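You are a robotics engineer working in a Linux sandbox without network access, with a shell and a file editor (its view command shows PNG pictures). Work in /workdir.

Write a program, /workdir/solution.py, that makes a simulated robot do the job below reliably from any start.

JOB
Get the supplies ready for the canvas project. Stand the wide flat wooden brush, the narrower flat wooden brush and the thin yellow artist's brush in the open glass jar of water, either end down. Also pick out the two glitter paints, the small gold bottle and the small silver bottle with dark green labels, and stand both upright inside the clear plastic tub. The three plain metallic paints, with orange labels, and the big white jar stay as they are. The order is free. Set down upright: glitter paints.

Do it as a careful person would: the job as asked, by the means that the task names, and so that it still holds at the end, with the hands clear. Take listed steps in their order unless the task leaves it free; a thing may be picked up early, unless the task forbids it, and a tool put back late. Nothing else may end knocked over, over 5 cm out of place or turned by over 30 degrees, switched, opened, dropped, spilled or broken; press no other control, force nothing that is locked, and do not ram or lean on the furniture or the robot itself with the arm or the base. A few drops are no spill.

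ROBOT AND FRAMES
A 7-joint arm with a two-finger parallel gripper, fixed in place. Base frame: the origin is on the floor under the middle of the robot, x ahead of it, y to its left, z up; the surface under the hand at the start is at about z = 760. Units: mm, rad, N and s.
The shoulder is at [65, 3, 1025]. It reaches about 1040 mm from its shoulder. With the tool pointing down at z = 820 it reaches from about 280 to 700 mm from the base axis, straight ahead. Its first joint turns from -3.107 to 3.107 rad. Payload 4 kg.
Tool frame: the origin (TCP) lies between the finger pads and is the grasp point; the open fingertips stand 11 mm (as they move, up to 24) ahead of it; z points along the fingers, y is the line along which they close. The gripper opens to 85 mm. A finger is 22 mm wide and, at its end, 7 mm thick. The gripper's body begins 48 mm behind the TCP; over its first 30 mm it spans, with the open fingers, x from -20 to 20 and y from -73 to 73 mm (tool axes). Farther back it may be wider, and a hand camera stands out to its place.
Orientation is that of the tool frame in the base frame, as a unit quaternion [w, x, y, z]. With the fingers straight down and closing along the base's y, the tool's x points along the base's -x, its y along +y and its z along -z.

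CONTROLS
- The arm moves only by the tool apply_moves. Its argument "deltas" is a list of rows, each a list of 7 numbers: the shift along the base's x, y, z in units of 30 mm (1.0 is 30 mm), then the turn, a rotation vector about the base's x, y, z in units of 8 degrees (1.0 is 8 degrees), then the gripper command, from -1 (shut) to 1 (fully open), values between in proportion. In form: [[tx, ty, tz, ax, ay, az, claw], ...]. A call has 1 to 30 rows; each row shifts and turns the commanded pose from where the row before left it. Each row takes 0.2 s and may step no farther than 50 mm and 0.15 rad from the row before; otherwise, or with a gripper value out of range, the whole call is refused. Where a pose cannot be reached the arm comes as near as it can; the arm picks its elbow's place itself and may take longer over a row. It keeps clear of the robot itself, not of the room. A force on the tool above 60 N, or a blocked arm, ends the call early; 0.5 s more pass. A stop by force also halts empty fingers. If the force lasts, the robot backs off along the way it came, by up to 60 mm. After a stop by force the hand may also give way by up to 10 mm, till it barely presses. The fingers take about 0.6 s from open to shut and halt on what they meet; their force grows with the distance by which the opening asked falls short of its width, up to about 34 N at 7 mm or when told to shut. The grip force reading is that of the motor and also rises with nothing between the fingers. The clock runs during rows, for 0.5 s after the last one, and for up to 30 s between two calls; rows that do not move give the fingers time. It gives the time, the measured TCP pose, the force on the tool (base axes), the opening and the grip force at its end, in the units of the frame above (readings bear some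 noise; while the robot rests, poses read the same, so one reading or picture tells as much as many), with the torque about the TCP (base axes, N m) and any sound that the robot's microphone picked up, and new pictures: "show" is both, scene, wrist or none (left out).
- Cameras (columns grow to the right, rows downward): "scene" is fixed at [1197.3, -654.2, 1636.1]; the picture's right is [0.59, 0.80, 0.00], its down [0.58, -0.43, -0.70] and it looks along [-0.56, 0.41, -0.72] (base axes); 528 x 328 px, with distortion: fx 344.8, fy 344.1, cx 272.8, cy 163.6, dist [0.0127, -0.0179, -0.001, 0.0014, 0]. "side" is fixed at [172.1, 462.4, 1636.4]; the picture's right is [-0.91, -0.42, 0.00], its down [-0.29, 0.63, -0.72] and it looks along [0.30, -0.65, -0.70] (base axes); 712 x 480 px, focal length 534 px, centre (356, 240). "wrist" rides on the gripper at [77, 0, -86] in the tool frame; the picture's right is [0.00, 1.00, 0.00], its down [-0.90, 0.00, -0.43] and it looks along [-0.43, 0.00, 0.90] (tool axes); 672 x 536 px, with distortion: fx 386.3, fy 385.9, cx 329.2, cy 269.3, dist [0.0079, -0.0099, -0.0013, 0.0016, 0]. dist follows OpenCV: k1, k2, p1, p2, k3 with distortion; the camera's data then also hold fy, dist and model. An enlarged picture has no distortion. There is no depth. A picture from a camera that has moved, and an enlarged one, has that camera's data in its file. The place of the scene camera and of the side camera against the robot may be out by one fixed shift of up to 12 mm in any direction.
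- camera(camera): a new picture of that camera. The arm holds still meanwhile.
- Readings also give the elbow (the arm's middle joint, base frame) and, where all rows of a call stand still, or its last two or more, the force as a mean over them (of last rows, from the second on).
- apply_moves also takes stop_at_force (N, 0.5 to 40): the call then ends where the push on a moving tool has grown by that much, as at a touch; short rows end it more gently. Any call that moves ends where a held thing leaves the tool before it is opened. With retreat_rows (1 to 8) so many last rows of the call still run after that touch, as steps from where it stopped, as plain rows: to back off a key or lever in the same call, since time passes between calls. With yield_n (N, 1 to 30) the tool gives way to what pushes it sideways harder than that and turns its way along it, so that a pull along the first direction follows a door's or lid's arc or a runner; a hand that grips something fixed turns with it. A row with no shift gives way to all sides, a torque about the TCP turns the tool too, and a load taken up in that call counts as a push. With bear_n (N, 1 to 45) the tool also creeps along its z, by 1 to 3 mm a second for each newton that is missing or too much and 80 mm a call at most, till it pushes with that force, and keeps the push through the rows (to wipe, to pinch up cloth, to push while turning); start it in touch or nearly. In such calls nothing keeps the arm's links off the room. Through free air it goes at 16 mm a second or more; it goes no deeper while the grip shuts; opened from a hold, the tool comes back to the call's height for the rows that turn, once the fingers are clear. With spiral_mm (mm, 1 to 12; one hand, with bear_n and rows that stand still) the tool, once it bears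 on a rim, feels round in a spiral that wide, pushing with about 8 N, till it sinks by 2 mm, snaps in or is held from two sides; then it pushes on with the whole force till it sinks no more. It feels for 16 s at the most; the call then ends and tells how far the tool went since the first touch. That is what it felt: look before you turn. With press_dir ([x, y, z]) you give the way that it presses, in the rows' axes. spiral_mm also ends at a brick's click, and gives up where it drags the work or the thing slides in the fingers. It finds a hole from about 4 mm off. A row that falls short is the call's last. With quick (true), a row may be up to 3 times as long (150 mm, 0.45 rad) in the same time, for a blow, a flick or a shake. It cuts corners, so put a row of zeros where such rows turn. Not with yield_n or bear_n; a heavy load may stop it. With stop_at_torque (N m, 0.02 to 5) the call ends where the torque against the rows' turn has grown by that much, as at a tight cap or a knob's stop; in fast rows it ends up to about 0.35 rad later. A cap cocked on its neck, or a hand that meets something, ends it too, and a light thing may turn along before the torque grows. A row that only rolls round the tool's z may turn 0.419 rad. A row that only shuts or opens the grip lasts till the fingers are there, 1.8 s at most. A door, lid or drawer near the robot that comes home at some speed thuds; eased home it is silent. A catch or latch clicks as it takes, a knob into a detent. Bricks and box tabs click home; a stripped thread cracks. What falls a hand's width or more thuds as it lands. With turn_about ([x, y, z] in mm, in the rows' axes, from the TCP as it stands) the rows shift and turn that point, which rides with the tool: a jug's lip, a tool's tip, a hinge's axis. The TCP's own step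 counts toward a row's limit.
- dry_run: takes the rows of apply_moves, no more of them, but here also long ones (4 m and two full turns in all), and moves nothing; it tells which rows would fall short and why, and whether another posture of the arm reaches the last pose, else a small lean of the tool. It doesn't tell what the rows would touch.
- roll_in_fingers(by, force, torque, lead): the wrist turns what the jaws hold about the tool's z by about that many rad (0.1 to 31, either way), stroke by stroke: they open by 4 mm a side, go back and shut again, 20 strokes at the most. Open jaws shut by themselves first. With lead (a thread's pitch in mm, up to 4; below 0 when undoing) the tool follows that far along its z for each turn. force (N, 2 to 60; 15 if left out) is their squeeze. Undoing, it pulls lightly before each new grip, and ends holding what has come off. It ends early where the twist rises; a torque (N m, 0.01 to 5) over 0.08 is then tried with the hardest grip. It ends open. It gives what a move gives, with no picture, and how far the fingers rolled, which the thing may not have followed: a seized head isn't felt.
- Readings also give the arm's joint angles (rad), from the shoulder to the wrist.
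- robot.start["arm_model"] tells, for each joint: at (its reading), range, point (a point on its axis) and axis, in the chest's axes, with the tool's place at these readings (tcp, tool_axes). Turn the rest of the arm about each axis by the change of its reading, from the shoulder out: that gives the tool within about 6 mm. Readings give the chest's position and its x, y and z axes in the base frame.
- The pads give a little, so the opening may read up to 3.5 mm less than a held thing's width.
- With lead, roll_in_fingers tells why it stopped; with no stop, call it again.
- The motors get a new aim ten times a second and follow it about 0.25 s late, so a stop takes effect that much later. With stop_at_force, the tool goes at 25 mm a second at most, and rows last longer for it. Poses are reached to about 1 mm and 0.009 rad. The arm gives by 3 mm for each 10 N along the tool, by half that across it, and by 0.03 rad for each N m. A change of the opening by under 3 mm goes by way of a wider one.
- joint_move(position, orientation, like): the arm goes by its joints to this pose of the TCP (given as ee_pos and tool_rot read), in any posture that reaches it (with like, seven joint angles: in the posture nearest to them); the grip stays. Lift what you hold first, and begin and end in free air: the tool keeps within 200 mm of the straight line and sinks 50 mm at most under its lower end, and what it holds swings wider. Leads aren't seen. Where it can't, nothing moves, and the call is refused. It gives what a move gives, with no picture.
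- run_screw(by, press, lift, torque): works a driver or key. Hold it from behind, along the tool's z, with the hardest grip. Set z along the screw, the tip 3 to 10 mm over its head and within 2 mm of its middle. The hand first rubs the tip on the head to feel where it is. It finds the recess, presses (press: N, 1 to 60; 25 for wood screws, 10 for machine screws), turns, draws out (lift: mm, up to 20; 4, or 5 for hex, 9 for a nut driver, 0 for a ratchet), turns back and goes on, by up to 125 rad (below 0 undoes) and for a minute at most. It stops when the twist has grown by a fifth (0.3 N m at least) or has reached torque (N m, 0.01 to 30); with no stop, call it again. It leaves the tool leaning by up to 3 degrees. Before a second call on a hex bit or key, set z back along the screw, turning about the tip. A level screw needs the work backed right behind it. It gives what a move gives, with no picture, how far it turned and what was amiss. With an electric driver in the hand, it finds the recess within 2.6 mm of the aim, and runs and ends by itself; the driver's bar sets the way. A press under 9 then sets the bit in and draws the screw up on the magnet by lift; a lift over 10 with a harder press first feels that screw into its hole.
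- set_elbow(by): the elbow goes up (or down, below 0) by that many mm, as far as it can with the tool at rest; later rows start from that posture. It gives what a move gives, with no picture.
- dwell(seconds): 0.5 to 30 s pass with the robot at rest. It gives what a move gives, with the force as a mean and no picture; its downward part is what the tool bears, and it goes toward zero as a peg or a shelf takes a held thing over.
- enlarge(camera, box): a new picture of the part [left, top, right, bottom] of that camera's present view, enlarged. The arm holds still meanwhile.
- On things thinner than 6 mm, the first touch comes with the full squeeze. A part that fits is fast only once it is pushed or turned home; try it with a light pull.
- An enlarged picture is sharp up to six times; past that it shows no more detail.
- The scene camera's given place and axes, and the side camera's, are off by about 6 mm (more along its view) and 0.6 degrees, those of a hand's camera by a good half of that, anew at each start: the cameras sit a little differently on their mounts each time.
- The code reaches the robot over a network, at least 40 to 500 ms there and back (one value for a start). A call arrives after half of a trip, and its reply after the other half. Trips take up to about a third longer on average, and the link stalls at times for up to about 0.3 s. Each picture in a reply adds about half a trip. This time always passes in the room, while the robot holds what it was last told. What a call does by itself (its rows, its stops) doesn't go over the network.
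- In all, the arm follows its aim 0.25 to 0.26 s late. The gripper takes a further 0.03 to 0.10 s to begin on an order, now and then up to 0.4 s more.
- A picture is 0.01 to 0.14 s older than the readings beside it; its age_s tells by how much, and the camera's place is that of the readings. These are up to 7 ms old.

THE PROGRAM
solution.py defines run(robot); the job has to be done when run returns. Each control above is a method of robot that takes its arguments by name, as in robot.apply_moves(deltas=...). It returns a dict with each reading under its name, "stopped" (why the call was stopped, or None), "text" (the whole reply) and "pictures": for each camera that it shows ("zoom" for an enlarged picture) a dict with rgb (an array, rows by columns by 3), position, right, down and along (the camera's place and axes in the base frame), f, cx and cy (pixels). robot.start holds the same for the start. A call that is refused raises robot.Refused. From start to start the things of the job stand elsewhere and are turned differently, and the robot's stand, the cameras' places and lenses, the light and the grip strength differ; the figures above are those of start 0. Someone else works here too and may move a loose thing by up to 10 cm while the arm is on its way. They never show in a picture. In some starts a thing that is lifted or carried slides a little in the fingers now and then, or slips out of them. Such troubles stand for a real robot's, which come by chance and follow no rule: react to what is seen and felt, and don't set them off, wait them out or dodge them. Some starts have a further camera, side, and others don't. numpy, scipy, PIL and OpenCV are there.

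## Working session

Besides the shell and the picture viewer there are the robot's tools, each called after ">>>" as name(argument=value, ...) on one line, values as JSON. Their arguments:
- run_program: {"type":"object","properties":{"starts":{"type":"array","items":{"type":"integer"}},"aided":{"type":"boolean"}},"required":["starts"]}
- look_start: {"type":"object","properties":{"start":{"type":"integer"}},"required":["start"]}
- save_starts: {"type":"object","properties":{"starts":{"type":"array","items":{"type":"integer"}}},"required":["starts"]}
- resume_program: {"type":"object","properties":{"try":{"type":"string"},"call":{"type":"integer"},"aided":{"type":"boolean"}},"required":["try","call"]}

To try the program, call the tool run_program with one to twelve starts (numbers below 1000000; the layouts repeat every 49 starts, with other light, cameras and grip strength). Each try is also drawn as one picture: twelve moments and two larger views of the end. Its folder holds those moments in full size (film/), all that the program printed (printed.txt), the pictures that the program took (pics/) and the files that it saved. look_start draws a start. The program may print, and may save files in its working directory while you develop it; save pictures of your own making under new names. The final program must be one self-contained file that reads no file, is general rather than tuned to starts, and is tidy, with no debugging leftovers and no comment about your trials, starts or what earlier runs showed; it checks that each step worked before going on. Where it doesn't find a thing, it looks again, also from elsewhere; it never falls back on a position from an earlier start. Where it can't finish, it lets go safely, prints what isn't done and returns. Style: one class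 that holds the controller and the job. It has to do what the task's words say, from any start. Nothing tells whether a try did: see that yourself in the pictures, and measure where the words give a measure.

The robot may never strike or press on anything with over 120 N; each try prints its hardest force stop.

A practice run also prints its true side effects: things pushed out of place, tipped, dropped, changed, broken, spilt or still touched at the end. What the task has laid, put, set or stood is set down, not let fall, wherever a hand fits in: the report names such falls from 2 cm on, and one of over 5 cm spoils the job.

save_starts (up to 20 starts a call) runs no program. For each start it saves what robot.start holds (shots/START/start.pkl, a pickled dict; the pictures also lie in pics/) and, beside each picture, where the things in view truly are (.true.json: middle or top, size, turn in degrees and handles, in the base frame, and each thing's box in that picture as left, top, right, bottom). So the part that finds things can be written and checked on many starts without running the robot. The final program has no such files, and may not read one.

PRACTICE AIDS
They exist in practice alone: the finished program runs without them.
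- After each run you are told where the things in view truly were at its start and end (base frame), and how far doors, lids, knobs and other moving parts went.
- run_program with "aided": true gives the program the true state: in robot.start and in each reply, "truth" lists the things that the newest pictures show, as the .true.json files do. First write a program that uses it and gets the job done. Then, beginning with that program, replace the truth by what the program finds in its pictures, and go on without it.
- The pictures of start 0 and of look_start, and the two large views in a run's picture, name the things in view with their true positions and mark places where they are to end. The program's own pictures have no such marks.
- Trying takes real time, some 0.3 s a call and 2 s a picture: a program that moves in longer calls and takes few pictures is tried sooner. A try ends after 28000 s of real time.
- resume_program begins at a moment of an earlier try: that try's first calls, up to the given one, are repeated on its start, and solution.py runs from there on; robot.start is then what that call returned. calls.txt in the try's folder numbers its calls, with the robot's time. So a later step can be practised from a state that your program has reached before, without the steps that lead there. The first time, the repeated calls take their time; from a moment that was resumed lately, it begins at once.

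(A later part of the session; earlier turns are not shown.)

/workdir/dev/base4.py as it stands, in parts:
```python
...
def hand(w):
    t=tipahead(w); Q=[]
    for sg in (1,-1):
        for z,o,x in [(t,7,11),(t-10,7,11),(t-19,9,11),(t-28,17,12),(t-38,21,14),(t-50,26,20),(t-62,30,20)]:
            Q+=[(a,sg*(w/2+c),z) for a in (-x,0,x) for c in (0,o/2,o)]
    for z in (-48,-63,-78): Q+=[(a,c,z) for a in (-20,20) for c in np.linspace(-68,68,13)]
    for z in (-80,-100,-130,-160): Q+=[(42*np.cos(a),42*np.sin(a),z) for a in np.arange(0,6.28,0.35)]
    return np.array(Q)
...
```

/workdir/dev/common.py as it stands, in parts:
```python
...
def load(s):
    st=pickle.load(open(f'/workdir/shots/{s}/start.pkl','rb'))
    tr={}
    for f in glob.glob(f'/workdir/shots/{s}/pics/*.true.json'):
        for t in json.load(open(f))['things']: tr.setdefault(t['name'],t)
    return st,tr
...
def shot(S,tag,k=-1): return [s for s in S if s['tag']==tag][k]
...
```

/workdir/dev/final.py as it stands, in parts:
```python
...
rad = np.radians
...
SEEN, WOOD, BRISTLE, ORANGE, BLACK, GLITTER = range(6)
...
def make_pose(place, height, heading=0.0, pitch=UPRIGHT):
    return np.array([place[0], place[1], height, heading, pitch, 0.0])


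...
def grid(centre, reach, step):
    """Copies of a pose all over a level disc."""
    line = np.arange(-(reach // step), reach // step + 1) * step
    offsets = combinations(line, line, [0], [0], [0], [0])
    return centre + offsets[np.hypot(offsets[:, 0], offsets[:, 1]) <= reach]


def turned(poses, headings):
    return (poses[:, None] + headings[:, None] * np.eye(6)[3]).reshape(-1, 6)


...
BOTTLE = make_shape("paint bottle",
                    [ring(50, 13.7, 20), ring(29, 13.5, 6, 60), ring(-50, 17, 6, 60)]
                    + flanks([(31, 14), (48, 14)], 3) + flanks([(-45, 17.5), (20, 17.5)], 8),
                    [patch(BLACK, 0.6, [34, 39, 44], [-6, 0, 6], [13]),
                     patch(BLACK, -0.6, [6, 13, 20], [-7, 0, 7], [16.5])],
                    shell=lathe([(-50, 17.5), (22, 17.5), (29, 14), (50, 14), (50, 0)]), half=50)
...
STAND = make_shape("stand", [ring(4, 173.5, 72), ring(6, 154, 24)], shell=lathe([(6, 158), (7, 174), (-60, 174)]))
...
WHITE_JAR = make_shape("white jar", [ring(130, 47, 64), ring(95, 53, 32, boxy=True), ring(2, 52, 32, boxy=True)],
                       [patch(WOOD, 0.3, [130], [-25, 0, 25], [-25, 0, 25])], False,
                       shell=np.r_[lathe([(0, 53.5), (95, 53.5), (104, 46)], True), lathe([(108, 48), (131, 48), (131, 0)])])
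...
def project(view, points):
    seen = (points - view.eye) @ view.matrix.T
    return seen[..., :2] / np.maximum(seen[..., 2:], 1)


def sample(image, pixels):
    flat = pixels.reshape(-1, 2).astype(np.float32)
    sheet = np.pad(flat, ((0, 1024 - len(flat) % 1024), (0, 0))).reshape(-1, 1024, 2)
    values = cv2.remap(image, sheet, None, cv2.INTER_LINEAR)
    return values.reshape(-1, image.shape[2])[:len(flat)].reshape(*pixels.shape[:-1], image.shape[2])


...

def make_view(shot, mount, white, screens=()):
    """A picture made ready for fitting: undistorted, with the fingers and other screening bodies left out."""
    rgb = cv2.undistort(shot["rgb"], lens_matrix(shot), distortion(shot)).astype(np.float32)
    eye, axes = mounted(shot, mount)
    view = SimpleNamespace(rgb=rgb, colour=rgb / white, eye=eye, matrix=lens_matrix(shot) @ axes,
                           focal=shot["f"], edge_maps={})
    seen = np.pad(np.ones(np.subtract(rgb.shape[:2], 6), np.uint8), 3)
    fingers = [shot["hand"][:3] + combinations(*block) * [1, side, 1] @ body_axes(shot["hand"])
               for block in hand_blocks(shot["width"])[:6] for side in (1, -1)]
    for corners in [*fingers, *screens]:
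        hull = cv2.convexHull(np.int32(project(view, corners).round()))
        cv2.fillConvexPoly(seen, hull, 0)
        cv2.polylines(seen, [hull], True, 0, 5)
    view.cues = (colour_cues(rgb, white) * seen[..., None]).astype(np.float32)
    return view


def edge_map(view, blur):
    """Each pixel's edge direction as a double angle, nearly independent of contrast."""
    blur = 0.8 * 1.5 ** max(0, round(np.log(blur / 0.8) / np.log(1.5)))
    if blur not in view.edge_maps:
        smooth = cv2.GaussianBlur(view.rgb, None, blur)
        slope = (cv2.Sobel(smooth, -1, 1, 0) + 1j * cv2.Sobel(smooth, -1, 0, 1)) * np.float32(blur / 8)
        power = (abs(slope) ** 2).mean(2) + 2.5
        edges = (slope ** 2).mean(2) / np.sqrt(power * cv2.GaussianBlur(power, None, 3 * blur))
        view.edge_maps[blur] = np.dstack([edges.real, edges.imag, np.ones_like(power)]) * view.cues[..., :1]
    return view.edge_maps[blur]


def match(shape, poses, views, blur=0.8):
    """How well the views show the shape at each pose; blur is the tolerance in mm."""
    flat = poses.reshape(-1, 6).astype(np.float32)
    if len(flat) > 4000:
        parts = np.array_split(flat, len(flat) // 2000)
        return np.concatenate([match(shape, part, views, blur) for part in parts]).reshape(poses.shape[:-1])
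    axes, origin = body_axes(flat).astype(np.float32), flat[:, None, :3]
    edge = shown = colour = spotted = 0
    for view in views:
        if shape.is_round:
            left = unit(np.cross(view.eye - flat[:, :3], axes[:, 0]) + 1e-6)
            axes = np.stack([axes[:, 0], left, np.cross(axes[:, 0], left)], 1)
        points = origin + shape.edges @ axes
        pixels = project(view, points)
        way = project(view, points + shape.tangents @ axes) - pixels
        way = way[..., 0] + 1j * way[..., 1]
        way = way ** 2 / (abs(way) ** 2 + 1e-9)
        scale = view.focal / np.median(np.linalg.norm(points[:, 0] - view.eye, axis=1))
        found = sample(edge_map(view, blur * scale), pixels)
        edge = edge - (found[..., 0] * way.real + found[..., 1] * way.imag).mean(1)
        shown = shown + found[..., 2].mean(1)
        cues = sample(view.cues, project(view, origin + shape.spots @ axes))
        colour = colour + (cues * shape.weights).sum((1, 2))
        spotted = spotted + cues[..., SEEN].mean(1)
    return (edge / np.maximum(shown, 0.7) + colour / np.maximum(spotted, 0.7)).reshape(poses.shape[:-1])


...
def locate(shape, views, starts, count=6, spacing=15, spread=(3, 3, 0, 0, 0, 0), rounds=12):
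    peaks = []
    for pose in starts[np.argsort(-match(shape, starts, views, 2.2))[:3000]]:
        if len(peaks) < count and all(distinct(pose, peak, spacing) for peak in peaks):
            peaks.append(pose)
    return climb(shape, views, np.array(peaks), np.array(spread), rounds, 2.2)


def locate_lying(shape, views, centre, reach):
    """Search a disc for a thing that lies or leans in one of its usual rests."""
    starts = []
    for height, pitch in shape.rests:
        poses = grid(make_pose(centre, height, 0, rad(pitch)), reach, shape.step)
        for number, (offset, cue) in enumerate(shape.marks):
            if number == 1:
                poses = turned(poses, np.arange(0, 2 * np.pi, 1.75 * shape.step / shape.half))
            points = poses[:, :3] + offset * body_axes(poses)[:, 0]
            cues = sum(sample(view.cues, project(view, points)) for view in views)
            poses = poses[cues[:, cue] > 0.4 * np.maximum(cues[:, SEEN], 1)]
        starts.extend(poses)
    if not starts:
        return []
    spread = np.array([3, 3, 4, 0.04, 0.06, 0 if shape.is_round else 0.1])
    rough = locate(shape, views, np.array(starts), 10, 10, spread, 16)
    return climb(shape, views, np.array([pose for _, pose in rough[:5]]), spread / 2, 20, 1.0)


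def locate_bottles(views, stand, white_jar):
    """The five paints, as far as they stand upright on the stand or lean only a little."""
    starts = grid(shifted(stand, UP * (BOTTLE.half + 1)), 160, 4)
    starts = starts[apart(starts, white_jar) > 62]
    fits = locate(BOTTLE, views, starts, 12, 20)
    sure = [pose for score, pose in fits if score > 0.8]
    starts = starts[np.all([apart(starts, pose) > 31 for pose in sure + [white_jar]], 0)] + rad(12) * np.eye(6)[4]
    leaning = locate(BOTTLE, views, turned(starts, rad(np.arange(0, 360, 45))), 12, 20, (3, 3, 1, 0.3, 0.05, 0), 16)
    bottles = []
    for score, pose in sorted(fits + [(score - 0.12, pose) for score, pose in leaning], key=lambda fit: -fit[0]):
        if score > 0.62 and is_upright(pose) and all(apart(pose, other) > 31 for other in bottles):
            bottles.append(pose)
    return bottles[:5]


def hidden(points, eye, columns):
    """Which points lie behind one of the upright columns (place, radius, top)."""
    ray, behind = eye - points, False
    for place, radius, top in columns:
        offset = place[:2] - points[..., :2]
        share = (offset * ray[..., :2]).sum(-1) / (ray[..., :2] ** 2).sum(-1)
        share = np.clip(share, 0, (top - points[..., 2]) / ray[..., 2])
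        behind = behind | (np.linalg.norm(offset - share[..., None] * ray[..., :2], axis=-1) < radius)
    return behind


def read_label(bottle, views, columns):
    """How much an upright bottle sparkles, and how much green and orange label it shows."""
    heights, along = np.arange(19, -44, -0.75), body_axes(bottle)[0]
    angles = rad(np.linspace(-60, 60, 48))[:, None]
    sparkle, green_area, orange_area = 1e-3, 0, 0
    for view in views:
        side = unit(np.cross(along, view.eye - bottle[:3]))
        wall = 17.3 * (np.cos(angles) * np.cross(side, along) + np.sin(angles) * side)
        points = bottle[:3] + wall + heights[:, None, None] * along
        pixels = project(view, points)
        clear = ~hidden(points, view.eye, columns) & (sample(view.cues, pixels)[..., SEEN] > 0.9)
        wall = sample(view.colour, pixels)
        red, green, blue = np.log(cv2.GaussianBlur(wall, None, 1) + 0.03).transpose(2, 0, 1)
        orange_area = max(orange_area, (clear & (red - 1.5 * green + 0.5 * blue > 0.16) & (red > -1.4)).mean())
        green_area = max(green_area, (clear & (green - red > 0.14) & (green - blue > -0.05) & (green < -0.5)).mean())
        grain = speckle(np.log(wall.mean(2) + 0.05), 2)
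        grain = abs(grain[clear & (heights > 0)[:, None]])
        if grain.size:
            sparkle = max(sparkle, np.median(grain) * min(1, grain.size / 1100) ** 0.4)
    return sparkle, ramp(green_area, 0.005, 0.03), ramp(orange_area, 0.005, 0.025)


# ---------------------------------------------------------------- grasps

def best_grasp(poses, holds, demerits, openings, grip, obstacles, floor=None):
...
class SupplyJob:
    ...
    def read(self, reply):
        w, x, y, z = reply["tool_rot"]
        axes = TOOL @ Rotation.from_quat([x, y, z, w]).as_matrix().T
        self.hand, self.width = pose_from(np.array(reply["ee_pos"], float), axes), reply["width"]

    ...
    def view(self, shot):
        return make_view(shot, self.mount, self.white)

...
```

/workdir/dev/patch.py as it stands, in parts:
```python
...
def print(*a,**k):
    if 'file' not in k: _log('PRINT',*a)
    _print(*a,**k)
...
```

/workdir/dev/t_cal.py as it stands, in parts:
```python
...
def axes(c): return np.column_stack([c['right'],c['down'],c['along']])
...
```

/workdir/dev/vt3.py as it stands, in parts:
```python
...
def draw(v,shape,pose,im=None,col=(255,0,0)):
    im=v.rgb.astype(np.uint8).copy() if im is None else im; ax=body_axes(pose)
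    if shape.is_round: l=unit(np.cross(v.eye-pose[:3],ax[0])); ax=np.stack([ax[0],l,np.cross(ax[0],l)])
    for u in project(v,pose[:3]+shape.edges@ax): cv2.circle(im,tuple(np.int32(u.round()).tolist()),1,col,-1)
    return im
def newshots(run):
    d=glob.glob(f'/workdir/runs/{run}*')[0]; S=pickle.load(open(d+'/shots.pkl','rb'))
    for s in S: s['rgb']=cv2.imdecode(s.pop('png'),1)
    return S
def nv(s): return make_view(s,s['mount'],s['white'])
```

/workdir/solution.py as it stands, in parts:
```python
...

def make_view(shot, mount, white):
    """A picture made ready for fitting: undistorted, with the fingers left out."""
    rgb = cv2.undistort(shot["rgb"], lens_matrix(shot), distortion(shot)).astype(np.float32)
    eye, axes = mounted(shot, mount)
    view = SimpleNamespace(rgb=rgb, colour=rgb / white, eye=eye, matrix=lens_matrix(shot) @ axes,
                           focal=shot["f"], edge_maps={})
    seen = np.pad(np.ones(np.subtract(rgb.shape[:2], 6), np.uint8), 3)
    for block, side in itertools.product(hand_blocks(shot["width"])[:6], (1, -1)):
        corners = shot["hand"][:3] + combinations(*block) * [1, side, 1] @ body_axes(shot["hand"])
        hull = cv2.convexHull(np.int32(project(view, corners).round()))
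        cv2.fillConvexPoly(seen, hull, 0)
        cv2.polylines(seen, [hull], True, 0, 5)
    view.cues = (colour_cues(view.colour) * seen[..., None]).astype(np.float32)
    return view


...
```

```bash
cd /workdir; sed -n 780,1110p dev/final.py
```

```text
            eye = (target * [1, 1, 0] + UP * height + shift * level(bearing(target))
                   - back * level(heading) + side * level(heading + np.pi / 2))
            pitch = np.arctan2(height - target[2], (target - eye) @ level(heading)) - LENS_TILT - np.pi / 2
            hand = make_pose(eye, height, heading, pitch)
            hand = shifted(hand, -LENS @ body_axes(hand))
            if min(ease(hand), ease(raised(hand, CRUISE))) > 0:
                break
        if not self.held and self.opening < 85:
            self.rise(CRUISE)
            self.grip(85)
        self.fly(hand, *then, height=1040)
        return self.snap()

    def scan(self, *shapes):
        """Sweep the table until the stand or the jar, or both, are seen. Gives their poses and the pictures."""
        shots = []
        for sides in ([0, -40, -80], [40, 80, -120], [-20, -60, 20]):
            shots += [self.look(590 * level(rad(side)) + UP * TABLE, 140, 0, 1340) for side in sides]
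            views, found = [self.view(shot) for shot in shots], []
            for shape in shapes:
                height, nearest, farthest = (STAND_FLOOR, 600, 1100) if shape is STAND else (TABLE, 220, 820)
                starts = grid(make_pose([0, 0], height), farthest, 7)
                starts = starts[(np.hypot(starts[:, 0], starts[:, 1]) > nearest) & (starts[:, 0] > -150)]
                found.append(locate(shape, views, starts, 10)[0])
            if all(score > 0.5 for score, _ in found):
                return [pose for _, pose in found], shots
        raise RuntimeError(" or ".join(f"the {shape.name}" for shape in shapes) + " can't be seen")

    def look_round_stand(self, zoomed=False):
        middle, shots, close_ups = self.stand[:3] + UP * 40, [], []
        for back, height, turn in ((205, 1130, 0.72), (85, 1170, 0), (205, 1130, -0.72)):
            shots.append(self.look(middle, back, 0, height, turn))
            if zoomed:
                close_ups.append(self.zoom(shots[-1], middle + UP * 10, 185))
        return shots, close_ups

    def look_down(self, place):
        return [self.look(place[:3] * [1, 1, 0] + UP * 780, 15, side, 1115) for side in (80, -80)]

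    def survey(self):
        """Find the stand and the jar, and learn how the camera sits and what white looks like."""
        (self.stand, self.jar), shots = self.scan(STAND, JAR)
        self.cloth = self.stand[:3] * [1, 1, 0] - 235 * level(bearing(self.stand)) + UP * 780
        shots = sorted(shots, key=lambda shot: apart(shot["hand"], self.cloth))[:2]
        shots += self.look_round_stand()[0] + [self.look(self.cloth, -130, 0, 1100, -np.pi)]
        shots += self.look_down(self.cloth)
        self.mount, self.white = fit_mount(shots), cloth_white(shots[-1]["rgb"])
        return True

    # ------------------------------------------------------------ brushes

    def search(self, place):
        """The brushes that lie about a place, by name."""
        views = [self.view(shot) for shot in self.look_down(place)]
        fits = [(score, pose, shape) for shape in BRUSHES for score, pose in locate_lying(shape, views, place, 210)]
        found = {}
        for score, pose, shape in sorted(fits, key=lambda fit: -fit[0]):
            if (score > 1.2 and shape.name not in found and apart(pose, self.jar) > 50
                    and all(distinct(pose, other, 14) for _, other in found.values())):
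                found[shape.name] = shape, pose
        return found

    def find_brush(self, shape):
        """Look where the hand last let go, on the cloth, and all along the way to the jar."""
        places = [] if self.let_go_at is None else [self.let_go_at[:3]]
        places += [*np.linspace(self.cloth, self.jar[:3], 4), self.stand[:3]]
        searched = []
        for place in places:
            if all(apart(place, other) > 90 for other in searched):
                searched.append(place)
                found = self.search(place)
                if shape.name in found:
                    return found
        return {}

    def drag_aside(self, shape, pose, obstacles):
        """Make room for the fingers: press on the handle and draw it to the freer side."""
        left = level(pose[3] + np.pi / 2)
        way = max((left, -left), key=lambda w: brush_grasp(shape, shifted(pose, 18 * w), obstacles).room)
        hand = hand_for(shifted(pose, 2 * way), np.array([35, rad(6), finger_tip(0) + 4]))
        self.drag(hand, 0, body_axes(hand)[2], 26 * way)

    def pick_brush(self, shape, pose, obstacles):
        grasp = brush_grasp(shape, pose, obstacles)
        above = shifted(grasp.hand, 60 * grasp.way_out + UP * 40)
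        self.grip(grasp.opening)
        self.fly(above, grasp.hand, lifted(grasp.hand, 110))
        score, seen = locate(shape, [self.view(self.snap())], grid(pose, 4, 2), 2, 3, (1.5, 1.5, 0, 0.01, 0, 0))[0]
        if score < 1.0:
            raise RuntimeError(f"the {shape.name} is no longer where it lay")
        left = level(pose[3] + np.pi / 2)
        grasp.hand = shifted(grasp.hand, left * ((seen - pose)[:3] @ left) / 2)
        self.pick(shape, pose, grasp, 13)

    def refit_hold(self, view):
        """See how far the brush has slid or turned in the fingers."""
        changes = combinations(np.arange(-15, 41, 1.5), rad(np.arange(-12, 61, 2)), [0, 4, 8])
        holds = self.held.hold + changes
        axes = body_axes(self.hand)
        in_hand = SimpleNamespace(**{**vars(view), "eye": axes @ (view.eye - self.hand[:3]), "matrix": view.matrix @ axes.T})
        scores = np.max([match(self.held.shape, shifted(pose_in_hand(holds), [0, side, 0]), [in_hand], 0.5)
                         for side in (-1, 0, 1)], 0)
        best = np.argmax(scores - abs(changes) @ [0.008, 1.2, 0.015])
        if scores[best] < 0.6 or not rad(-8) < holds[best, 1] < rad(65):
            raise RuntimeError(f"the {self.held.shape.name} sits badly in the fingers")
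        self.held.hold = holds[best]

    def over_jar(self, heading, offset, height):
        """The hand's pose with the brush's foot at this offset from the jar's axis, leaning away from the hand."""
        pose = make_pose(self.jar[:3] + offset * level(heading), height, heading, rad(-76))
        return hand_for(shifted(pose, self.held.shape.half * body_axes(pose)[0]), self.held.hold)

    def sight_jar(self):
        """With the brush in hand, choose the side to come from and find the jar anew. Gives the heading."""
        for side, height in ((85, 1175), (-85, 1175), (120, 1290), (85, 1175), (-85, 1175), (85, 1175)):
            turns = rad(np.arange(-100, 1, 5))
            headings = bearing(self.jar) + turns
            merit = np.min([[ease(self.over_jar(h, 0, z)) for h in headings] for z in (JAR_FLOOR, 905)], 0)
            if self.jar_heading is not None:
                merit = np.minimum(merit, 0.15) - 0.1 * abs(headings - self.jar_heading)
            best = merit.argmax()
            way_in = [self.over_jar(headings[best], 0, z) for z in (905, JAR_FLOOR - 10)]
            view = self.view(self.look(self.jar[:3] + UP * 60, 32, side, height, turns[best], way_in))
            self.refit_hold(view)
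            score, jar = locate(JAR, [view], grid(self.jar, 140, 4))[0]
            if score > 0.45:
                moved, self.jar = apart(jar, self.jar), jar
                if moved < 25:
                    return headings[best]
            elif height > 1200:
                (self.jar,), _ = self.scan(JAR)
        raise RuntimeError("the water jar can't be made out")

    def put_in_jar(self):
        for entry in (-5, -14, 5):
            heading, seat = self.sight_jar(), -self.held.shape.seat
            self.go(self.over_jar(heading, entry - 50, 905), self.over_jar(heading, entry, 905))
            self.refit_hold(self.view(self.snap()))
            hover, bottom = self.over_jar(heading, entry, 905), self.over_jar(heading, seat, JAR_FLOOR)
            self.go(hover, step=10)
            if not self.touch(self.over_jar(heading, entry, 850), shifted(bottom, UP * 25), step=8):
                self.touch(shifted(bottom, UP * -15))
            if self.hand[2] < bottom[2] + 45:
                self.jar_heading = heading
                return self.release(body_axes(self.hand)[2], 14)
            self.go(raised(self.aim, hover[2] + 10), step=15)
        raise RuntimeError(f"the {self.held.shape.name} doesn't go into the jar")

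    def stand_brush(self, shape):
        """One step toward having this brush in the jar. Tells whether it is there."""
        found = self.find_brush(shape)
        if not found:
            if self.let_go_at is not None and apart(self.let_go_at, self.jar) < 45:
                return True
            raise RuntimeError(f"the {shape.name} can't be seen")
        _, pose = found.pop(shape.name)
        obstacles = surfaces([*found.values(), (JAR, self.jar), (STAND, self.stand)])
        room = brush_grasp(shape, pose, obstacles).room
        if room < -30:
            raise RuntimeError(f"the {shape.name} is out of reach")
        if room < 0.5:
            self.drag_aside(shape, pose, obstacles)
            return False
        self.pick_brush(shape, pose, obstacles)
        self.put_in_jar()
        return shape.name not in self.search(self.jar)

    # ------------------------------------------------------------ glitter paints

    def read_stand(self):
        """The tub, the white jar and the upright bottles, each with how much it looks like glitter."""
        shots, close_ups = self.look_round_stand(zoomed=True)
        views, close_ups = [self.view(shot) for shot in shots], [self.view(shot) for shot in close_ups]
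        starts = grid(self.stand, 140, 4)
        fits = [locate(STAND, views, starts)[0], locate(TUB, views, starts)[0],
                locate(WHITE_JAR, views, turned(starts, rad([0, 30, 60])), spread=(3, 3, 0, 0.2, 0, 0))[0]]
        if min(score for score, _ in fits) < 0.5:
            (self.stand,), _ = self.scan(STAND)
            raise RuntimeError("the stand, the tub or the white jar can't be made out")
        self.stand, tub, white_jar = (pose for _, pose in fits)
        bottles, rated = locate_bottles(views, self.stand, white_jar), []
        for pose in bottles:
            columns = [(white_jar, 58, 953)] + [(other, 19, 924) for other in bottles if other is not pose]
            sparkle, green, orange = read_label(pose, close_ups, columns)
            rated.append(SimpleNamespace(pose=pose, glitter=np.log(sparkle) + 0.5 * green - 0.8 * orange))
        rated.sort(key=lambda bottle: -bottle.glitter)
        if len(rated) == 5:
            self.glitter_bar = (rated[1].glitter + rated[2].glitter) / 2
        return tub, white_jar, rated, views

    def find_fallen(self, stand_views):
        """Look for lying bottles where the hand last let go, then on the stand, then all round it."""
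        places = [] if self.let_go_at is None else [self.let_go_at[:3]]
        places += [self.stand[:3] + reach * level(bearing(self.stand) + rad(turn))
                   for reach, turn in ((0, 0), (250, 180), (280, 100), (280, -100), (450, 150), (450, -150))]
        for place in places:
            views = stand_views + [self.view(shot) for shot in self.look_down(place)]
            found = []
            for score, pose in locate_lying(FALLEN, views, place, 230):
                floor = STAND_FLOOR if apart(pose, self.stand) < 175 else TABLE
                if (score > 1.25 and not is_upright(pose) and -8 < underside(pose) - floor < 30
                        and all(apart(pose, other) > 30 for other in found)):
                    found.append(pose)
            if found:
                return found
        return []

    def pick_bottle(self, pose, grasp):
        above = lifted(shifted(grasp.hand, 30 * grasp.way_out), 50)
        self.grip(grasp.opening)
        self.fly(above, grasp.hand, lifted(grasp.hand, 110))
        score, _ = locate(CAP if is_upright(pose) else FALLEN, [self.view(self.snap())], grid(pose, 4, 2), 2, 3)[0]
        if score < 0.6:
            raise RuntimeError("the glitter paint is no longer where it was")
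        self.pick(BOTTLE, pose, grasp, 4)

    def slide_bottle(self, pose, obstacles):
        fingers, shift = astride(pose, obstacles), slide_for_room(pose, obstacles)
        if fingers.room < -1 or shift is None:
            raise RuntimeError("the fingers have no room at the fallen glitter paint")
        self.drag(fingers.hand, fingers.opening, UP, shift)

    def place_in_tub(self, tub, inside, obstacles):
        """The pose for the held bottle that leaves the most room, the first one at the far side."""
        radius, angle, turn = combinations([22, 29], rad(np.arange(0, 360, 20)), rad(np.arange(-40, 41, 20))).T
        poses = np.array([make_pose(tub[:3] + r * level(bearing(tub) + a), TUB_FLOOR + BOTTLE.half, bearing(tub) + t)
                          for r, a, t in zip(radius, angle, turn)])
        hands = hand_for(poses, self.held.hold)
        gap = np.min([apart(poses, other) - 35 for other in inside] + [radius * 0 + 8], 0)
        room = np.minimum(gap, clearance(hands, self.width + 10, obstacles))
        room[ease(shifted(hands, UP * 90)) < 0] = -np.inf
        best = np.argmax(room + np.cos(angle) * (-1 if inside else 1) - abs(turn) - 0.3 * radius)
        if room[best] < 1:
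            raise RuntimeError("there is no room in the tub")
        return poses[best]

    def put_in_tub(self, tub, inside, obstacles):
        pose = self.place_in_tub(tub, inside, obstacles)
        hand, origin = hand_for(pose, self.held.hold), self.held.origin
        way = np.linspace(origin[:3], pose[:3], 30)
        beneath = obstacles[apart(obstacles[:, None], way).min(1) < 28, 2]
        lift = beneath.max(initial=TUB_FLOOR + 28) + 22 - TUB_FLOOR
        self.fly(shifted(hand, UP * lift), hand, height=hand[2] + lift if is_upright(origin) else CRUISE)
        score, seen = locate(TUB, [self.view(self.snap())], grid(tub, 130, 4))[0]
        if score > 0.6 and apart(seen, tub) > 10:
            raise RuntimeError("the tub has moved")
        if not self.touch(shifted(hand, UP * 22), step=8, force=3):
            self.touch(shifted(hand, UP * -12))
        if self.hand[2] > hand[2] + 25:
            raise RuntimeError("the glitter paint doesn't go down into the tub")
        self.spots_in_tub.append(pose - tub)
        self.release(UP, 10)

    def stand_glitter(self):
        """One step toward having both glitter paints set down upright in the tub. Tells whether they are."""
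        tub, white_jar, bottles, views = self.read_stand()
        glitter = [bottle.pose for bottle in bottles[:2] if bottle.glitter > self.glitter_bar]
        loose = [pose for pose in glitter if all(apart(pose - tub, spot) > 16 for spot in self.spots_in_tub)]
        if len(glitter) < 2:
            loose += self.find_fallen(views)[:2 - len(glitter)]
        elif not loose:
            return True
        known = [bottle.pose for bottle in bottles] + [pose for pose in loose if not is_upright(pose)]
        choices = []
        for pose in [pose for pose in loose if apart(pose, tub) < 40] or loose:
            things = [(BOTTLE, other) for other in known if other is not pose]
            obstacles = surfaces(things + [(STAND, self.stand), (TUB, tub), (WHITE_JAR, white_jar), (JAR, self.jar)])
            plan = bottle_grasp if is_upright(pose) else fallen_grasp
            choices.append((plan(pose, obstacles[apart(obstacles, pose) < 260]), pose, obstacles))
        if not choices:
            raise RuntimeError("a glitter paint can't be seen")
        grasp, pose, obstacles = max(choices, key=lambda choice: choice[0].merit)
        if grasp.room < 0 and not is_upright(pose):
            self.slide_bottle(pose, obstacles[apart(obstacles, pose) < 260])
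            return False
        if grasp.room < -2:
            raise RuntimeError("the fingers have no room at the glitter paint")
        self.pick_bottle(pose, grasp)
        inside = [other for other in known if other is not pose and apart(other, tub) < 50]
        if fits_tub(*grasp.hold[:2]):
            self.put_in_tub(tub, inside, obstacles)
        else:
            self.set_aside()
        return False

    # ------------------------------------------------------------ the job

    def get_clear(self):
        """Put down what the hand holds and lift the hand out of the way."""
        for _ in range(3):
            try:
                if self.held:
                    self.set_aside()
                return self.rise(CRUISE)
            except (RuntimeError, self.robot.Refused) as trouble:
                print(f"While getting clear: {trouble}")
        return None

    def persist(self, tries, step, *arguments):
        for _ in range(tries):
            try:
                if step(*arguments):
                    return True
            except (RuntimeError, self.robot.Refused) as trouble:
                print(f"Setback: {trouble}")
                self.get_clear()
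        return False

    def run(self):
        if not self.persist(2, self.survey):
            print("Not done: the stand and the water jar weren't both found, so nothing was moved.")
            return
        undone = []
        for shape in BRUSHES:
            self.let_go_at = None
            if not self.persist(8, self.stand_brush, shape):
                undone.append(f"the {shape.name} is not in the jar")
        self.let_go_at = None
        if not self.persist(14, self.stand_glitter):
            undone.append("the glitter paints are not both upright in the tub")
        self.get_clear()
        print("Not done: " + "; ".join(undone) + "." if undone else "Done.")


def run(robot):
    SupplyJob(robot).run()
```

```bash
cd /workdir; cat dev/patch.py; cat dev/mk.sh; cat dev/lg.sh; cat dev/vt3.py; cat dev/t_b2.py; ls runs; nproc
```

```text
# ---- dev only
import pickle, time, traceback
_shots=[]; _t0=time.time()
def _log(*a):
    with open('log.txt','a') as f: print(*a,file=f)
np.set_printoptions(suppress=True)
def _p(p): return '%s %s'%(np.round(p[:3],1),np.round(np.degrees(p[3:])).astype(int))
def _wrap(name,after=None,before=None):
    orig=getattr(SupplyJob,name)
    def f(self,*a,**k):
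        if before: before(self,*a,**k)
        r=orig(self,*a,**k)
        if after: after(self,r,*a,**k)
        return r
    setattr(SupplyJob,name,f)
_truth={}
def _rd(self,r,reply):
    self._last=reply
_wrap('read',_rd)
def _mv(self,r,targets,step=None,**k):
    t=targets[-1] if isinstance(targets,(list,tuple)) else targets; L=self._last
    _log('   mv' if step else '   jm',_p(t),'err',np.round((self.hand-t)[:3],1),'q',np.round(L['joint angles'],1),'w',L['width'],'g',L['grip_force'],'t',L['clock'],k or '',(r or '')[:50])
_wrap('move',_mv); _wrap('swing',_mv)
_wrap('can_go',lambda self,r,*a: r or _log('   DRY FAIL',_p(a[-1])))
def _sn(self,r,*a):
    c=dict(r); c['png']=cv2.imencode('.png',c.pop('rgb'))[1]; c['mount']=self.mount; c['white']=self.white; c['T']=dict(_truth); _shots.append(c); _log('   shot',len(_shots)-1)
_wrap('snap',_sn); _wrap('zoom',_sn)
_wrap('survey',lambda s,r:_log('SURVEY',_p(s.stand),_p(s.jar),s.mount.round(1),s.white))
_wrap('search',lambda s,r,pl:_log('SEARCH',pl[:2].round(),{k:_p(v[1]) for k,v in r.items()}))
_wrap('refit_hold',lambda s,r,v:_log('HOLD',s.held.hold[0].round(1),np.degrees(s.held.hold[1]).round(),s.held.hold[2].round(1)))
_wrap('read_stand',lambda s,r:_log('STAND tub',r[0][:2].round(1),'wj',r[1][:2].round(1),'bar %.2f'%s.glitter_bar,*['%s %.2f'%(b.pose[:2].round(),b.glitter) for b in r[2]]))
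_wrap('pick',None,lambda s,sh,p,g,a:_log('PICK',sh.name,_p(p),'room %.1f'%g.room,'open',g.opening,'hold',g.hold.round(2),'hand',_p(g.hand)))
_wrap('drag',None,lambda s,h,o,w,sh:_log('DRAG',_p(h),o,sh.round()))
for _n in ('put_in_jar','put_in_tub','set_aside','get_clear','release'): _wrap(_n,None,lambda s,*a,_n=_n:_log(_n.upper(),'real %.0f'%(time.time()-_t0)))
_locate,_lying,_label,_print=locate,locate_lying,read_label,print
def locate(shape,views,starts,*a,**k):
    r=_locate(shape,views,starts,*a,**k)
    if len(a)<4 or a[0]<5: _log('  locate',shape.name,_p(r[0][1]),[round(float(s),2) for s,_ in r[:7]])
    return r
def locate_lying(shape,*a):
    r=_lying(shape,*a); _log('  lying',shape.name,*['%.2f %s;'%(s,_p(p)) for s,p in r[:3 if shape is FALLEN else 1]]); return r
def read_label(*a):
    r=_label(*a); _log('   label',a[0][:2].round(),np.round(r,3)); return r
def print(*a,**k):
    if 'file' not in k: _log('PRINT',*a)
    _print(*a,**k)
def run(robot):
    _jm=robot.joint_move
    def jm(**k):
        try: return _jm(**k)
        except robot.Refused as e: _log('   JM REFUSED',np.round(k['position']),np.round(k['like'],2),str(e)[:40]); raise
    try: robot.joint_move=jm
    except Exception: pass
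    job=SupplyJob(robot); _am=robot.apply_moves; _cam=robot.camera; rng=np.random.default_rng(); st={'held':None,'left':0}
    def cam(**k):
        r=_cam(**k)
        for t in r.get('truth') or []: _truth[t['name']]=t
        return r
    def am(deltas,**k):
        if job.held is not st['held']:
            st['held']=job.held; st['left']=-1
            if job.held and DROPS.get(job.held.shape.name,0)>0 and rng.random()<DROP_P:
                DROPS[job.held.shape.name]-=1; st['left']=rng.uniform(*DROP_AT[job.held.shape is BOTTLE])
        if st['left']>0 and job.held:
            deltas=[list(d) for d in deltas]
            for i,d in enumerate(deltas):
                st['left']-=30*np.linalg.norm(d[:3])
                if st['left']<=0:
                    deltas=(deltas+[[0]*6+[-1]]*3)[:30]
                    for e in deltas[i:i+3]: e[6]=(job.width+8)/42.5-1
                    deltas+=[[0]*6+[-1]]*min(3,30-len(deltas)); _log('DROP INJECTED row',i); break
        return _am(deltas=deltas,**k)
    robot.apply_moves=am; robot.camera=cam
    if SKIP: job.stand_brush=lambda shape:True
    if SKIP_PAINT: job.stand_glitter=lambda:True
    try: job.run()
    except Exception: _log(traceback.format_exc()); raise
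    finally: pickle.dump(_shots,open('shots.pkl','wb')); _log('END real %.0f'%(time.time()-_t0))
DROPS={}; DROP_P=0.8; DROP_AT={True:(30,230),False:(20,900)}; SKIP=SKIP_PAINT=False
#!/bin/bash
cd /workdir/dev; cat final.py patch.py $@ > ../solution.py; python3 -c "import sys; sys.path.insert(0,'/workdir'); import solution" 
#!/bin/bash
# short log
grep -v "^   [a-zJ]\|locate stand\|locate white\|locate paint\|GET_CLEAR\|SURVEY\|^  lying .* brush\|locate tub\|locate cap\|^PUT_IN\|^RELEASE" /workdir/runs/$1*/log.txt | sed 's/\[  *0 -90  *0\]//g; s/  */ /g; s/ brush//g; s/paint bottle/bottle/g; s/\[ /[/g; s/\. /,/g' | cut -c1-${2:-170}
from common import *
import final; from final import *
import time,sys
CAL=pickle.load(open('/workdir/dev/cal.pkl','rb')); RUNS=sorted(CAL); _c={}
def toshot(s): return dict(s['pic'],hand=pose_from(s['p'],TOOL@s['R'].T),width=s['w'])
def V(run,tag,k=0):
    if run not in _c:
        _c.clear(); S=shots(run); x=CAL[run]; A=np.array([[0,-1,0],[-np.cos(.4433),0,np.sin(.4433)],[-np.sin(.4433),0,-np.cos(.4433)]])
        _c[run]=(S,cloth_white(shot(S,'br0')['pic']['rgb']),np.r_[x[:3]@A,x[3:]@A])
    S,w,m=_c[run]; L=[s for s in S if s['tag']==tag]
    if not L: return None
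    v=make_view(toshot(L[k]),m,w); v.T=L[k]['T']; return v
def tr(v,n): return np.array(v.T[n]['centre'])
def draw(v,shape,pose,im=None,col=(255,0,0)):
    im=v.rgb.astype(np.uint8).copy() if im is None else im; ax=body_axes(pose)
    if shape.is_round: l=unit(np.cross(v.eye-pose[:3],ax[0])); ax=np.stack([ax[0],l,np.cross(ax[0],l)])
    for u in project(v,pose[:3]+shape.edges@ax): cv2.circle(im,tuple(np.int32(u.round()).tolist()),1,col,-1)
    return im
def newshots(run):
    d=glob.glob(f'/workdir/runs/{run}*')[0]; S=pickle.load(open(d+'/shots.pkl','rb'))
    for s in S: s['rgb']=cv2.imdecode(s.pop('png'),1)
    return S
def nv(s): return make_view(s,s['mount'],s['white'])
from vt3 import *
P=lambda p:'%s %s'%(p[:3].round(),np.degrees(p[3:]).round())
D=pickle.load(open('reads.pkl','rb')); S=newshots('018_start1032'); D.append(('x1032',[S[72],S[74],S[76]],[S[71],S[73],S[75]],np.r_[843,-18.],np.r_[961,9.],[]))
for run,zs,ws,tub,wj,bs in D[1::3]+D[-1:]:
    vs=[nv(z) for z in zs]; w=[nv(x) for x in ws]; st=locate(STAND,w,grid(make_pose((tub+wj)/2,821),30,4))[0][1]; t=time.time()
    B=locate_bottles(w,st,make_pose(wj,821)); out=[]
    for b in B:
        sp,g,o=read_label(b,vs,[(wj,58,953)]+[(o,19,924) for o in B if o is not b]); out.append((round(float(np.log(sp)+.5*g-.8*o),2),round(float(match(BOTTLE,b[None],w)[0]),2))+((P(b),) if abs(b[4]+np.pi/2)>.001 else ()))
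    print(run[-5:],len(bs),sorted(out)[::-1],round(time.time()-t))
S=newshots('018_start1041')
for k in (9,11):
  vs=[nv(S[k]),nv(S[k+1])]
  for sh in BRUSHES: t=time.time(); r=locate_lying(sh,vs,np.r_[664,-44,780.],210); print(sh.name,'%.2f'%r[0][0],P(r[0][1]),round(time.time()-t))
002_start1
004_start0
005_start0
006_start1
007_start1
007_start2
007_start3
007_start4
007_start5
007_start6
007_start7
007_start8
008_start11
008_start12
008_start26
008_start9
009_start51
010_start1031
010_start1032
011_start1032
012_start1029
012_start1030
012_start1034
012_start1035
012_start1040
012_start1041
012_start1042
012_start1045
012_start1051
012_start1055
012_start1057
013_start1051
014_start1029
015_start1029
016_start1029
017_start1030
017_start1033
017_start1034
017_start1036
018_start1031
018_start1032
018_start1041
018_start1055
2
```

```bash
cd /workdir/dev; cat > t_lean.py <<'E'
from vt3 import *
P=lambda p:'%s %s'%(p[:3].round(),np.degrees(p[3:]).round())
S=newshots('018_start1032'); w=[nv(S[k]) for k in (71,73,75)]
st=locate(STAND,w,grid(make_pose([904,-10],821),60,4))[0][1]; print(P(st))
wj=locate(WHITE_JAR,w,turned(grid(st,140,4),rad([0,30,60])),spread=(3,3,0,.2,0,0))[0][1]; print(P(wj))
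starts=turned(grid(make_pose([976,92],870,0,rad(-78)),25,3),rad(np.arange(0,360,45)))
for s,p in locate(BOTTLE,w,starts,8,5,(3,3,1,.3,.08,0),24): print('%.2f'%s,P(p),[round(float(match(BOTTLE,p[None],[v])[0]),2) for v in w])
B=locate_bottles(w,st,wj)
for b in B: print(P(b))
s,p=locate(BOTTLE,w,starts,8,5,(3,3,1,.3,.08,0),24)[0]
ims=[]
for v in w:
    im=draw(v,BOTTLE,p); c=project(v,p[:3]).astype(int); x0,y0=max(0,c[0]-90),max(0,c[1]-90)
    ims.append(cv2.resize(np.pad(im,((0,180),(0,180),(0,0)))[y0:y0+180,x0:x0+180],None,fx=2.5,fy=2.5,interpolation=cv2.INTER_CUBIC))
cv2.imwrite('a.png',np.hstack(ims)[...,::-1])
E
python3 t_lean.py
```

```text
[904. -17. 821.] [  0. -90.   0.]
[961.   9. 821.] [ 92. -90.   0.]
0.64 [978.  90. 873.] [226. -75.   0.] [0.05, 0.65, 1.27]
0.61 [980. 105. 864.] [ 75. -70.   0.] [0.47, 0.66, 0.7]
0.60 [981. 108. 866.] [ 96. -75.   0.] [0.5, 0.55, 0.74]
0.59 [981. 108. 867.] [ 82. -74.   0.] [0.48, 0.56, 0.73]
0.58 [983. 111. 866.] [130. -79.   0.] [0.52, 0.58, 0.62]
0.57 [980.  90. 870.] [276. -75.   0.] [0.2, 0.54, 0.99]
0.57 [980.  90. 869.] [273. -75.   0.] [0.21, 0.47, 1.06]
0.57 [980.  90. 869.] [272. -75.   0.] [0.21, 0.46, 1.06]
[ 885. -119.  872.] [  0. -90.   0.]
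[ 929. -136.  872.] [  0. -90.   0.]
[867. -18. 872.] [  0. -90.   0.]
[910. -73. 872.] [  0. -90.   0.]
```

View /workdir/dev/a.png

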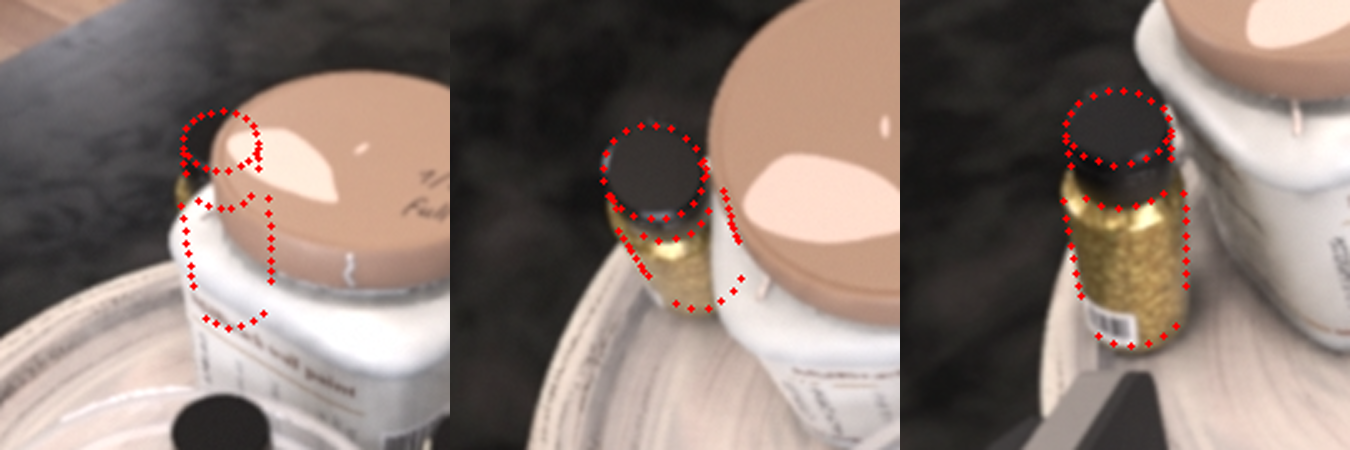

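```bash
cd /workdir/dev; cp final.py final_v2.py; python3 - <<'E'
s=open('final.py').read()
def rep(a,b,n=1):
    global s
    assert s.count(a)==n,(s.count(a),a); s=s.replace(a,b)
rep('''def make_view(shot, mount, white, screens=()):
    """A picture made ready for fitting: undistorted, with the fingers and other screening bodies left out."""''','''def make_view(shot, mount, white):
    """A picture made ready for fitting: undistorted, with the fingers left out."""''')
rep('''focal=shot["f"], edge_maps={})''','''focal=shot["f"], edge_maps={}, columns=[])''')
rep('''    for corners in [*fingers, *screens]:''','''    for corners in fingers:''')
old=s[s.index('def hidden(points, eye, columns):'):s.index('def read_label(')]
rep(old,'')
rep('''def edge_map(view, blur):''','''def changed(view, **changes):
    return SimpleNamespace(**{**vars(view), **changes})


def in_sight(view, points):
    """Which points lie behind none of the view's upright columns (place, radius, top)."""
    ray, clear = view.eye - points, np.ones(points.shape[:-1], bool)
    for place, radius, top in view.columns:
        offset = place[:2] - points[..., :2]
        share = (offset * ray[..., :2]).sum(-1) / (ray[..., :2] ** 2).sum(-1)
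        share = np.clip(share, 0, (top - points[..., 2]) / ray[..., 2])
        clear &= np.linalg.norm(offset - share[..., None] * ray[..., :2], axis=-1) > radius
    return clear


def probe(view, image, points):
    """What one of the view's maps shows at these points, and zero where they are hidden."""
    values = sample(image, project(view, points))
    return values * in_sight(view, points)[..., None] if view.columns else values


def edge_map(view, blur):''')
rep('''        pixels = project(view, points)
        way = project(view, points + shape.tangents @ axes) - pixels
''','''        way = project(view, points + shape.tangents @ axes) - project(view, points)
''')
rep('''found = sample(edge_map(view, blur * scale), pixels)''','''found = probe(view, edge_map(view, blur * scale), points)''')
rep('''cues = sample(view.cues, project(view, origin + shape.spots @ axes))''','''cues = probe(view, view.cues, origin + shape.spots @ axes)''')
rep('''cues = sum(sample(view.cues, project(view, points)) for view in views)''','''cues = sum(probe(view, view.cues, points) for view in views)''')
rep('''def read_label(bottle, views, columns):''','''def read_label(bottle, views):''')
rep('''        pixels = project(view, points)
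        clear = ~hidden(points, view.eye, columns) & (sample(view.cues, pixels)[..., SEEN] > 0.9)
        wall = sample(view.colour, pixels)
''','''        clear = probe(view, view.cues, points)[..., SEEN] > 0.9
        wall = sample(view.colour, project(view, points))
''')
rep('''        in_hand = SimpleNamespace(**{**vars(view), "eye": axes @ (view.eye - self.hand[:3]), "matrix": view.matrix @ axes.T})
''','''        in_hand = changed(view, eye=axes @ (view.eye - self.hand[:3]), matrix=view.matrix @ axes.T)
''')
rep('''# ---------------------------------------------------------------- grasps
''','''# ---------------------------------------------------------------- grasps
''')
rep('''def locate_bottles(views, stand, white_jar):
    """The five paints, as far as they stand upright on the stand or lean only a little."""
''','''def behind(views, white_jar, bottles=()):
    """The views, with what the white jar and these upright bottles hide left out."""
    columns = [(white_jar, 57, white_jar[2] + 132)] + [(pose, 19, pose[2] + 52) for pose in bottles]
    return [changed(view, columns=columns) for view in views]


def locate_bottles(views, stand, white_jar):
    """The five paints, as far as they stand upright on the stand or lean only a little."""
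    views = behind(views, white_jar)
''')
rep('''            columns = [(white_jar, 58, 953)] + [(other, 19, 924) for other in bottles if other is not pose]
            sparkle, green, orange = read_label(pose, close_ups, columns)
''','''            others = [other for other in bottles if other is not pose]
            sparkle, green, orange = read_label(pose, behind(close_ups, white_jar, others))
''')
open('final.py','w').write(s)
E
cat > t_b2.py <<'E'
from vt3 import *
P=lambda p:'%s %s'%(p[:3].round(),np.degrees(p[3:]).round())
D=pickle.load(open('reads.pkl','rb')); S=newshots('018_start1032'); D.append(('x1032',[S[72],S[74],S[76]],[S[71],S[73],S[75]],np.r_[843,-18.],np.r_[961,9.],[]))
for run,zs,ws,tub,wj,bs in D[1::3]+D[-1:]:
    vs=[nv(z) for z in zs]; w=[nv(x) for x in ws]; st=locate(STAND,w,grid(make_pose((tub+wj)/2,821),30,4))[0][1]; t=time.time(); wj=make_pose(wj,821)
    B=locate_bottles(w,st,wj); out=[]
    for b in B:
        sp,g,o=read_label(b,behind(vs,wj,[o for o in B if o is not b])); out.append((round(float(np.log(sp)+.5*g-.8*o),2),round(float(match(BOTTLE,b[None],behind(w,wj))[0]),2))+((P(b),) if abs(b[4]+np.pi/2)>.001 else ()))
    print(run[-5:],len(bs),sorted(out)[::-1],round(time.time()-t))
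E
python3 t_b2.py
```

```text
016 5 [(-3.05, 1.17), (-4.84, 0.89), (-5.45, 1.02), (-5.58, 1.34, '[1077.  -45.  871.] [-24. -75.   0.]'), (-5.93, 1.23)] 6
t1030 5 [(-3.55, 0.88), (-4.07, 0.92), (-5.25, 1.32, '[1070. -100.  873.] [321. -76.   0.]'), (-5.37, 0.98), (-6.67, 1.17)] 5
t1033 5 [(-3.72, 0.96), (-4.2, 0.95), (-5.65, 1.33, '[1064.  -46.  871.] [  3. -71.   0.]'), (-5.82, 0.94), (-6.82, 1.13)] 5
t1034 5 [(-2.86, 1.1), (-3.31, 1.08), (-4.8, 1.05), (-5.61, 1.36, '[1065.  -47.  877.] [-11. -77.   0.]'), (-6.0, 1.23)] 5
t1036 4 [(-3.15, 1.03), (-5.0, 1.02), (-5.36, 1.37, '[1066.  -47.  873.] [338. -77.   0.]'), (-5.37, 1.02), (-6.1, 1.22)] 5
t1031 5 [(-3.9, 1.13), (-4.15, 1.26), (-5.59, 0.94), (-6.48, 0.99), (-6.59, 1.08)] 5
t1032 5 [(-3.74, 0.99), (-4.19, 1.03), (-4.77, 1.35, '[1.06e+03 1.00e+00 8.75e+02] [-18. -75.   0.]'), (-5.92, 0.97), (-6.74, 1.06)] 5
t1041 5 [(-3.22, 1.08), (-4.33, 1.01), (-5.01, 0.87), (-5.86, 1.17), (-5.88, 1.36, '[1061.  -21.  877.] [ 27. -79.   0.]')] 5
t1055 5 [(-2.91, 1.11), (-3.07, 1.18), (-5.14, 1.01), (-5.32, 1.33, '[ 773. -727.  875.] [ -3. -78.   0.]'), (-5.68, 1.2)] 5
x1032 0 [(-3.95, 1.02), (-5.29, 1.34, '[1067.    6.  873.] [ -4. -74.   0.]'), (-5.68, 0.9), (-6.68, 1.06), (-6.68, 1.0)] 4
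```

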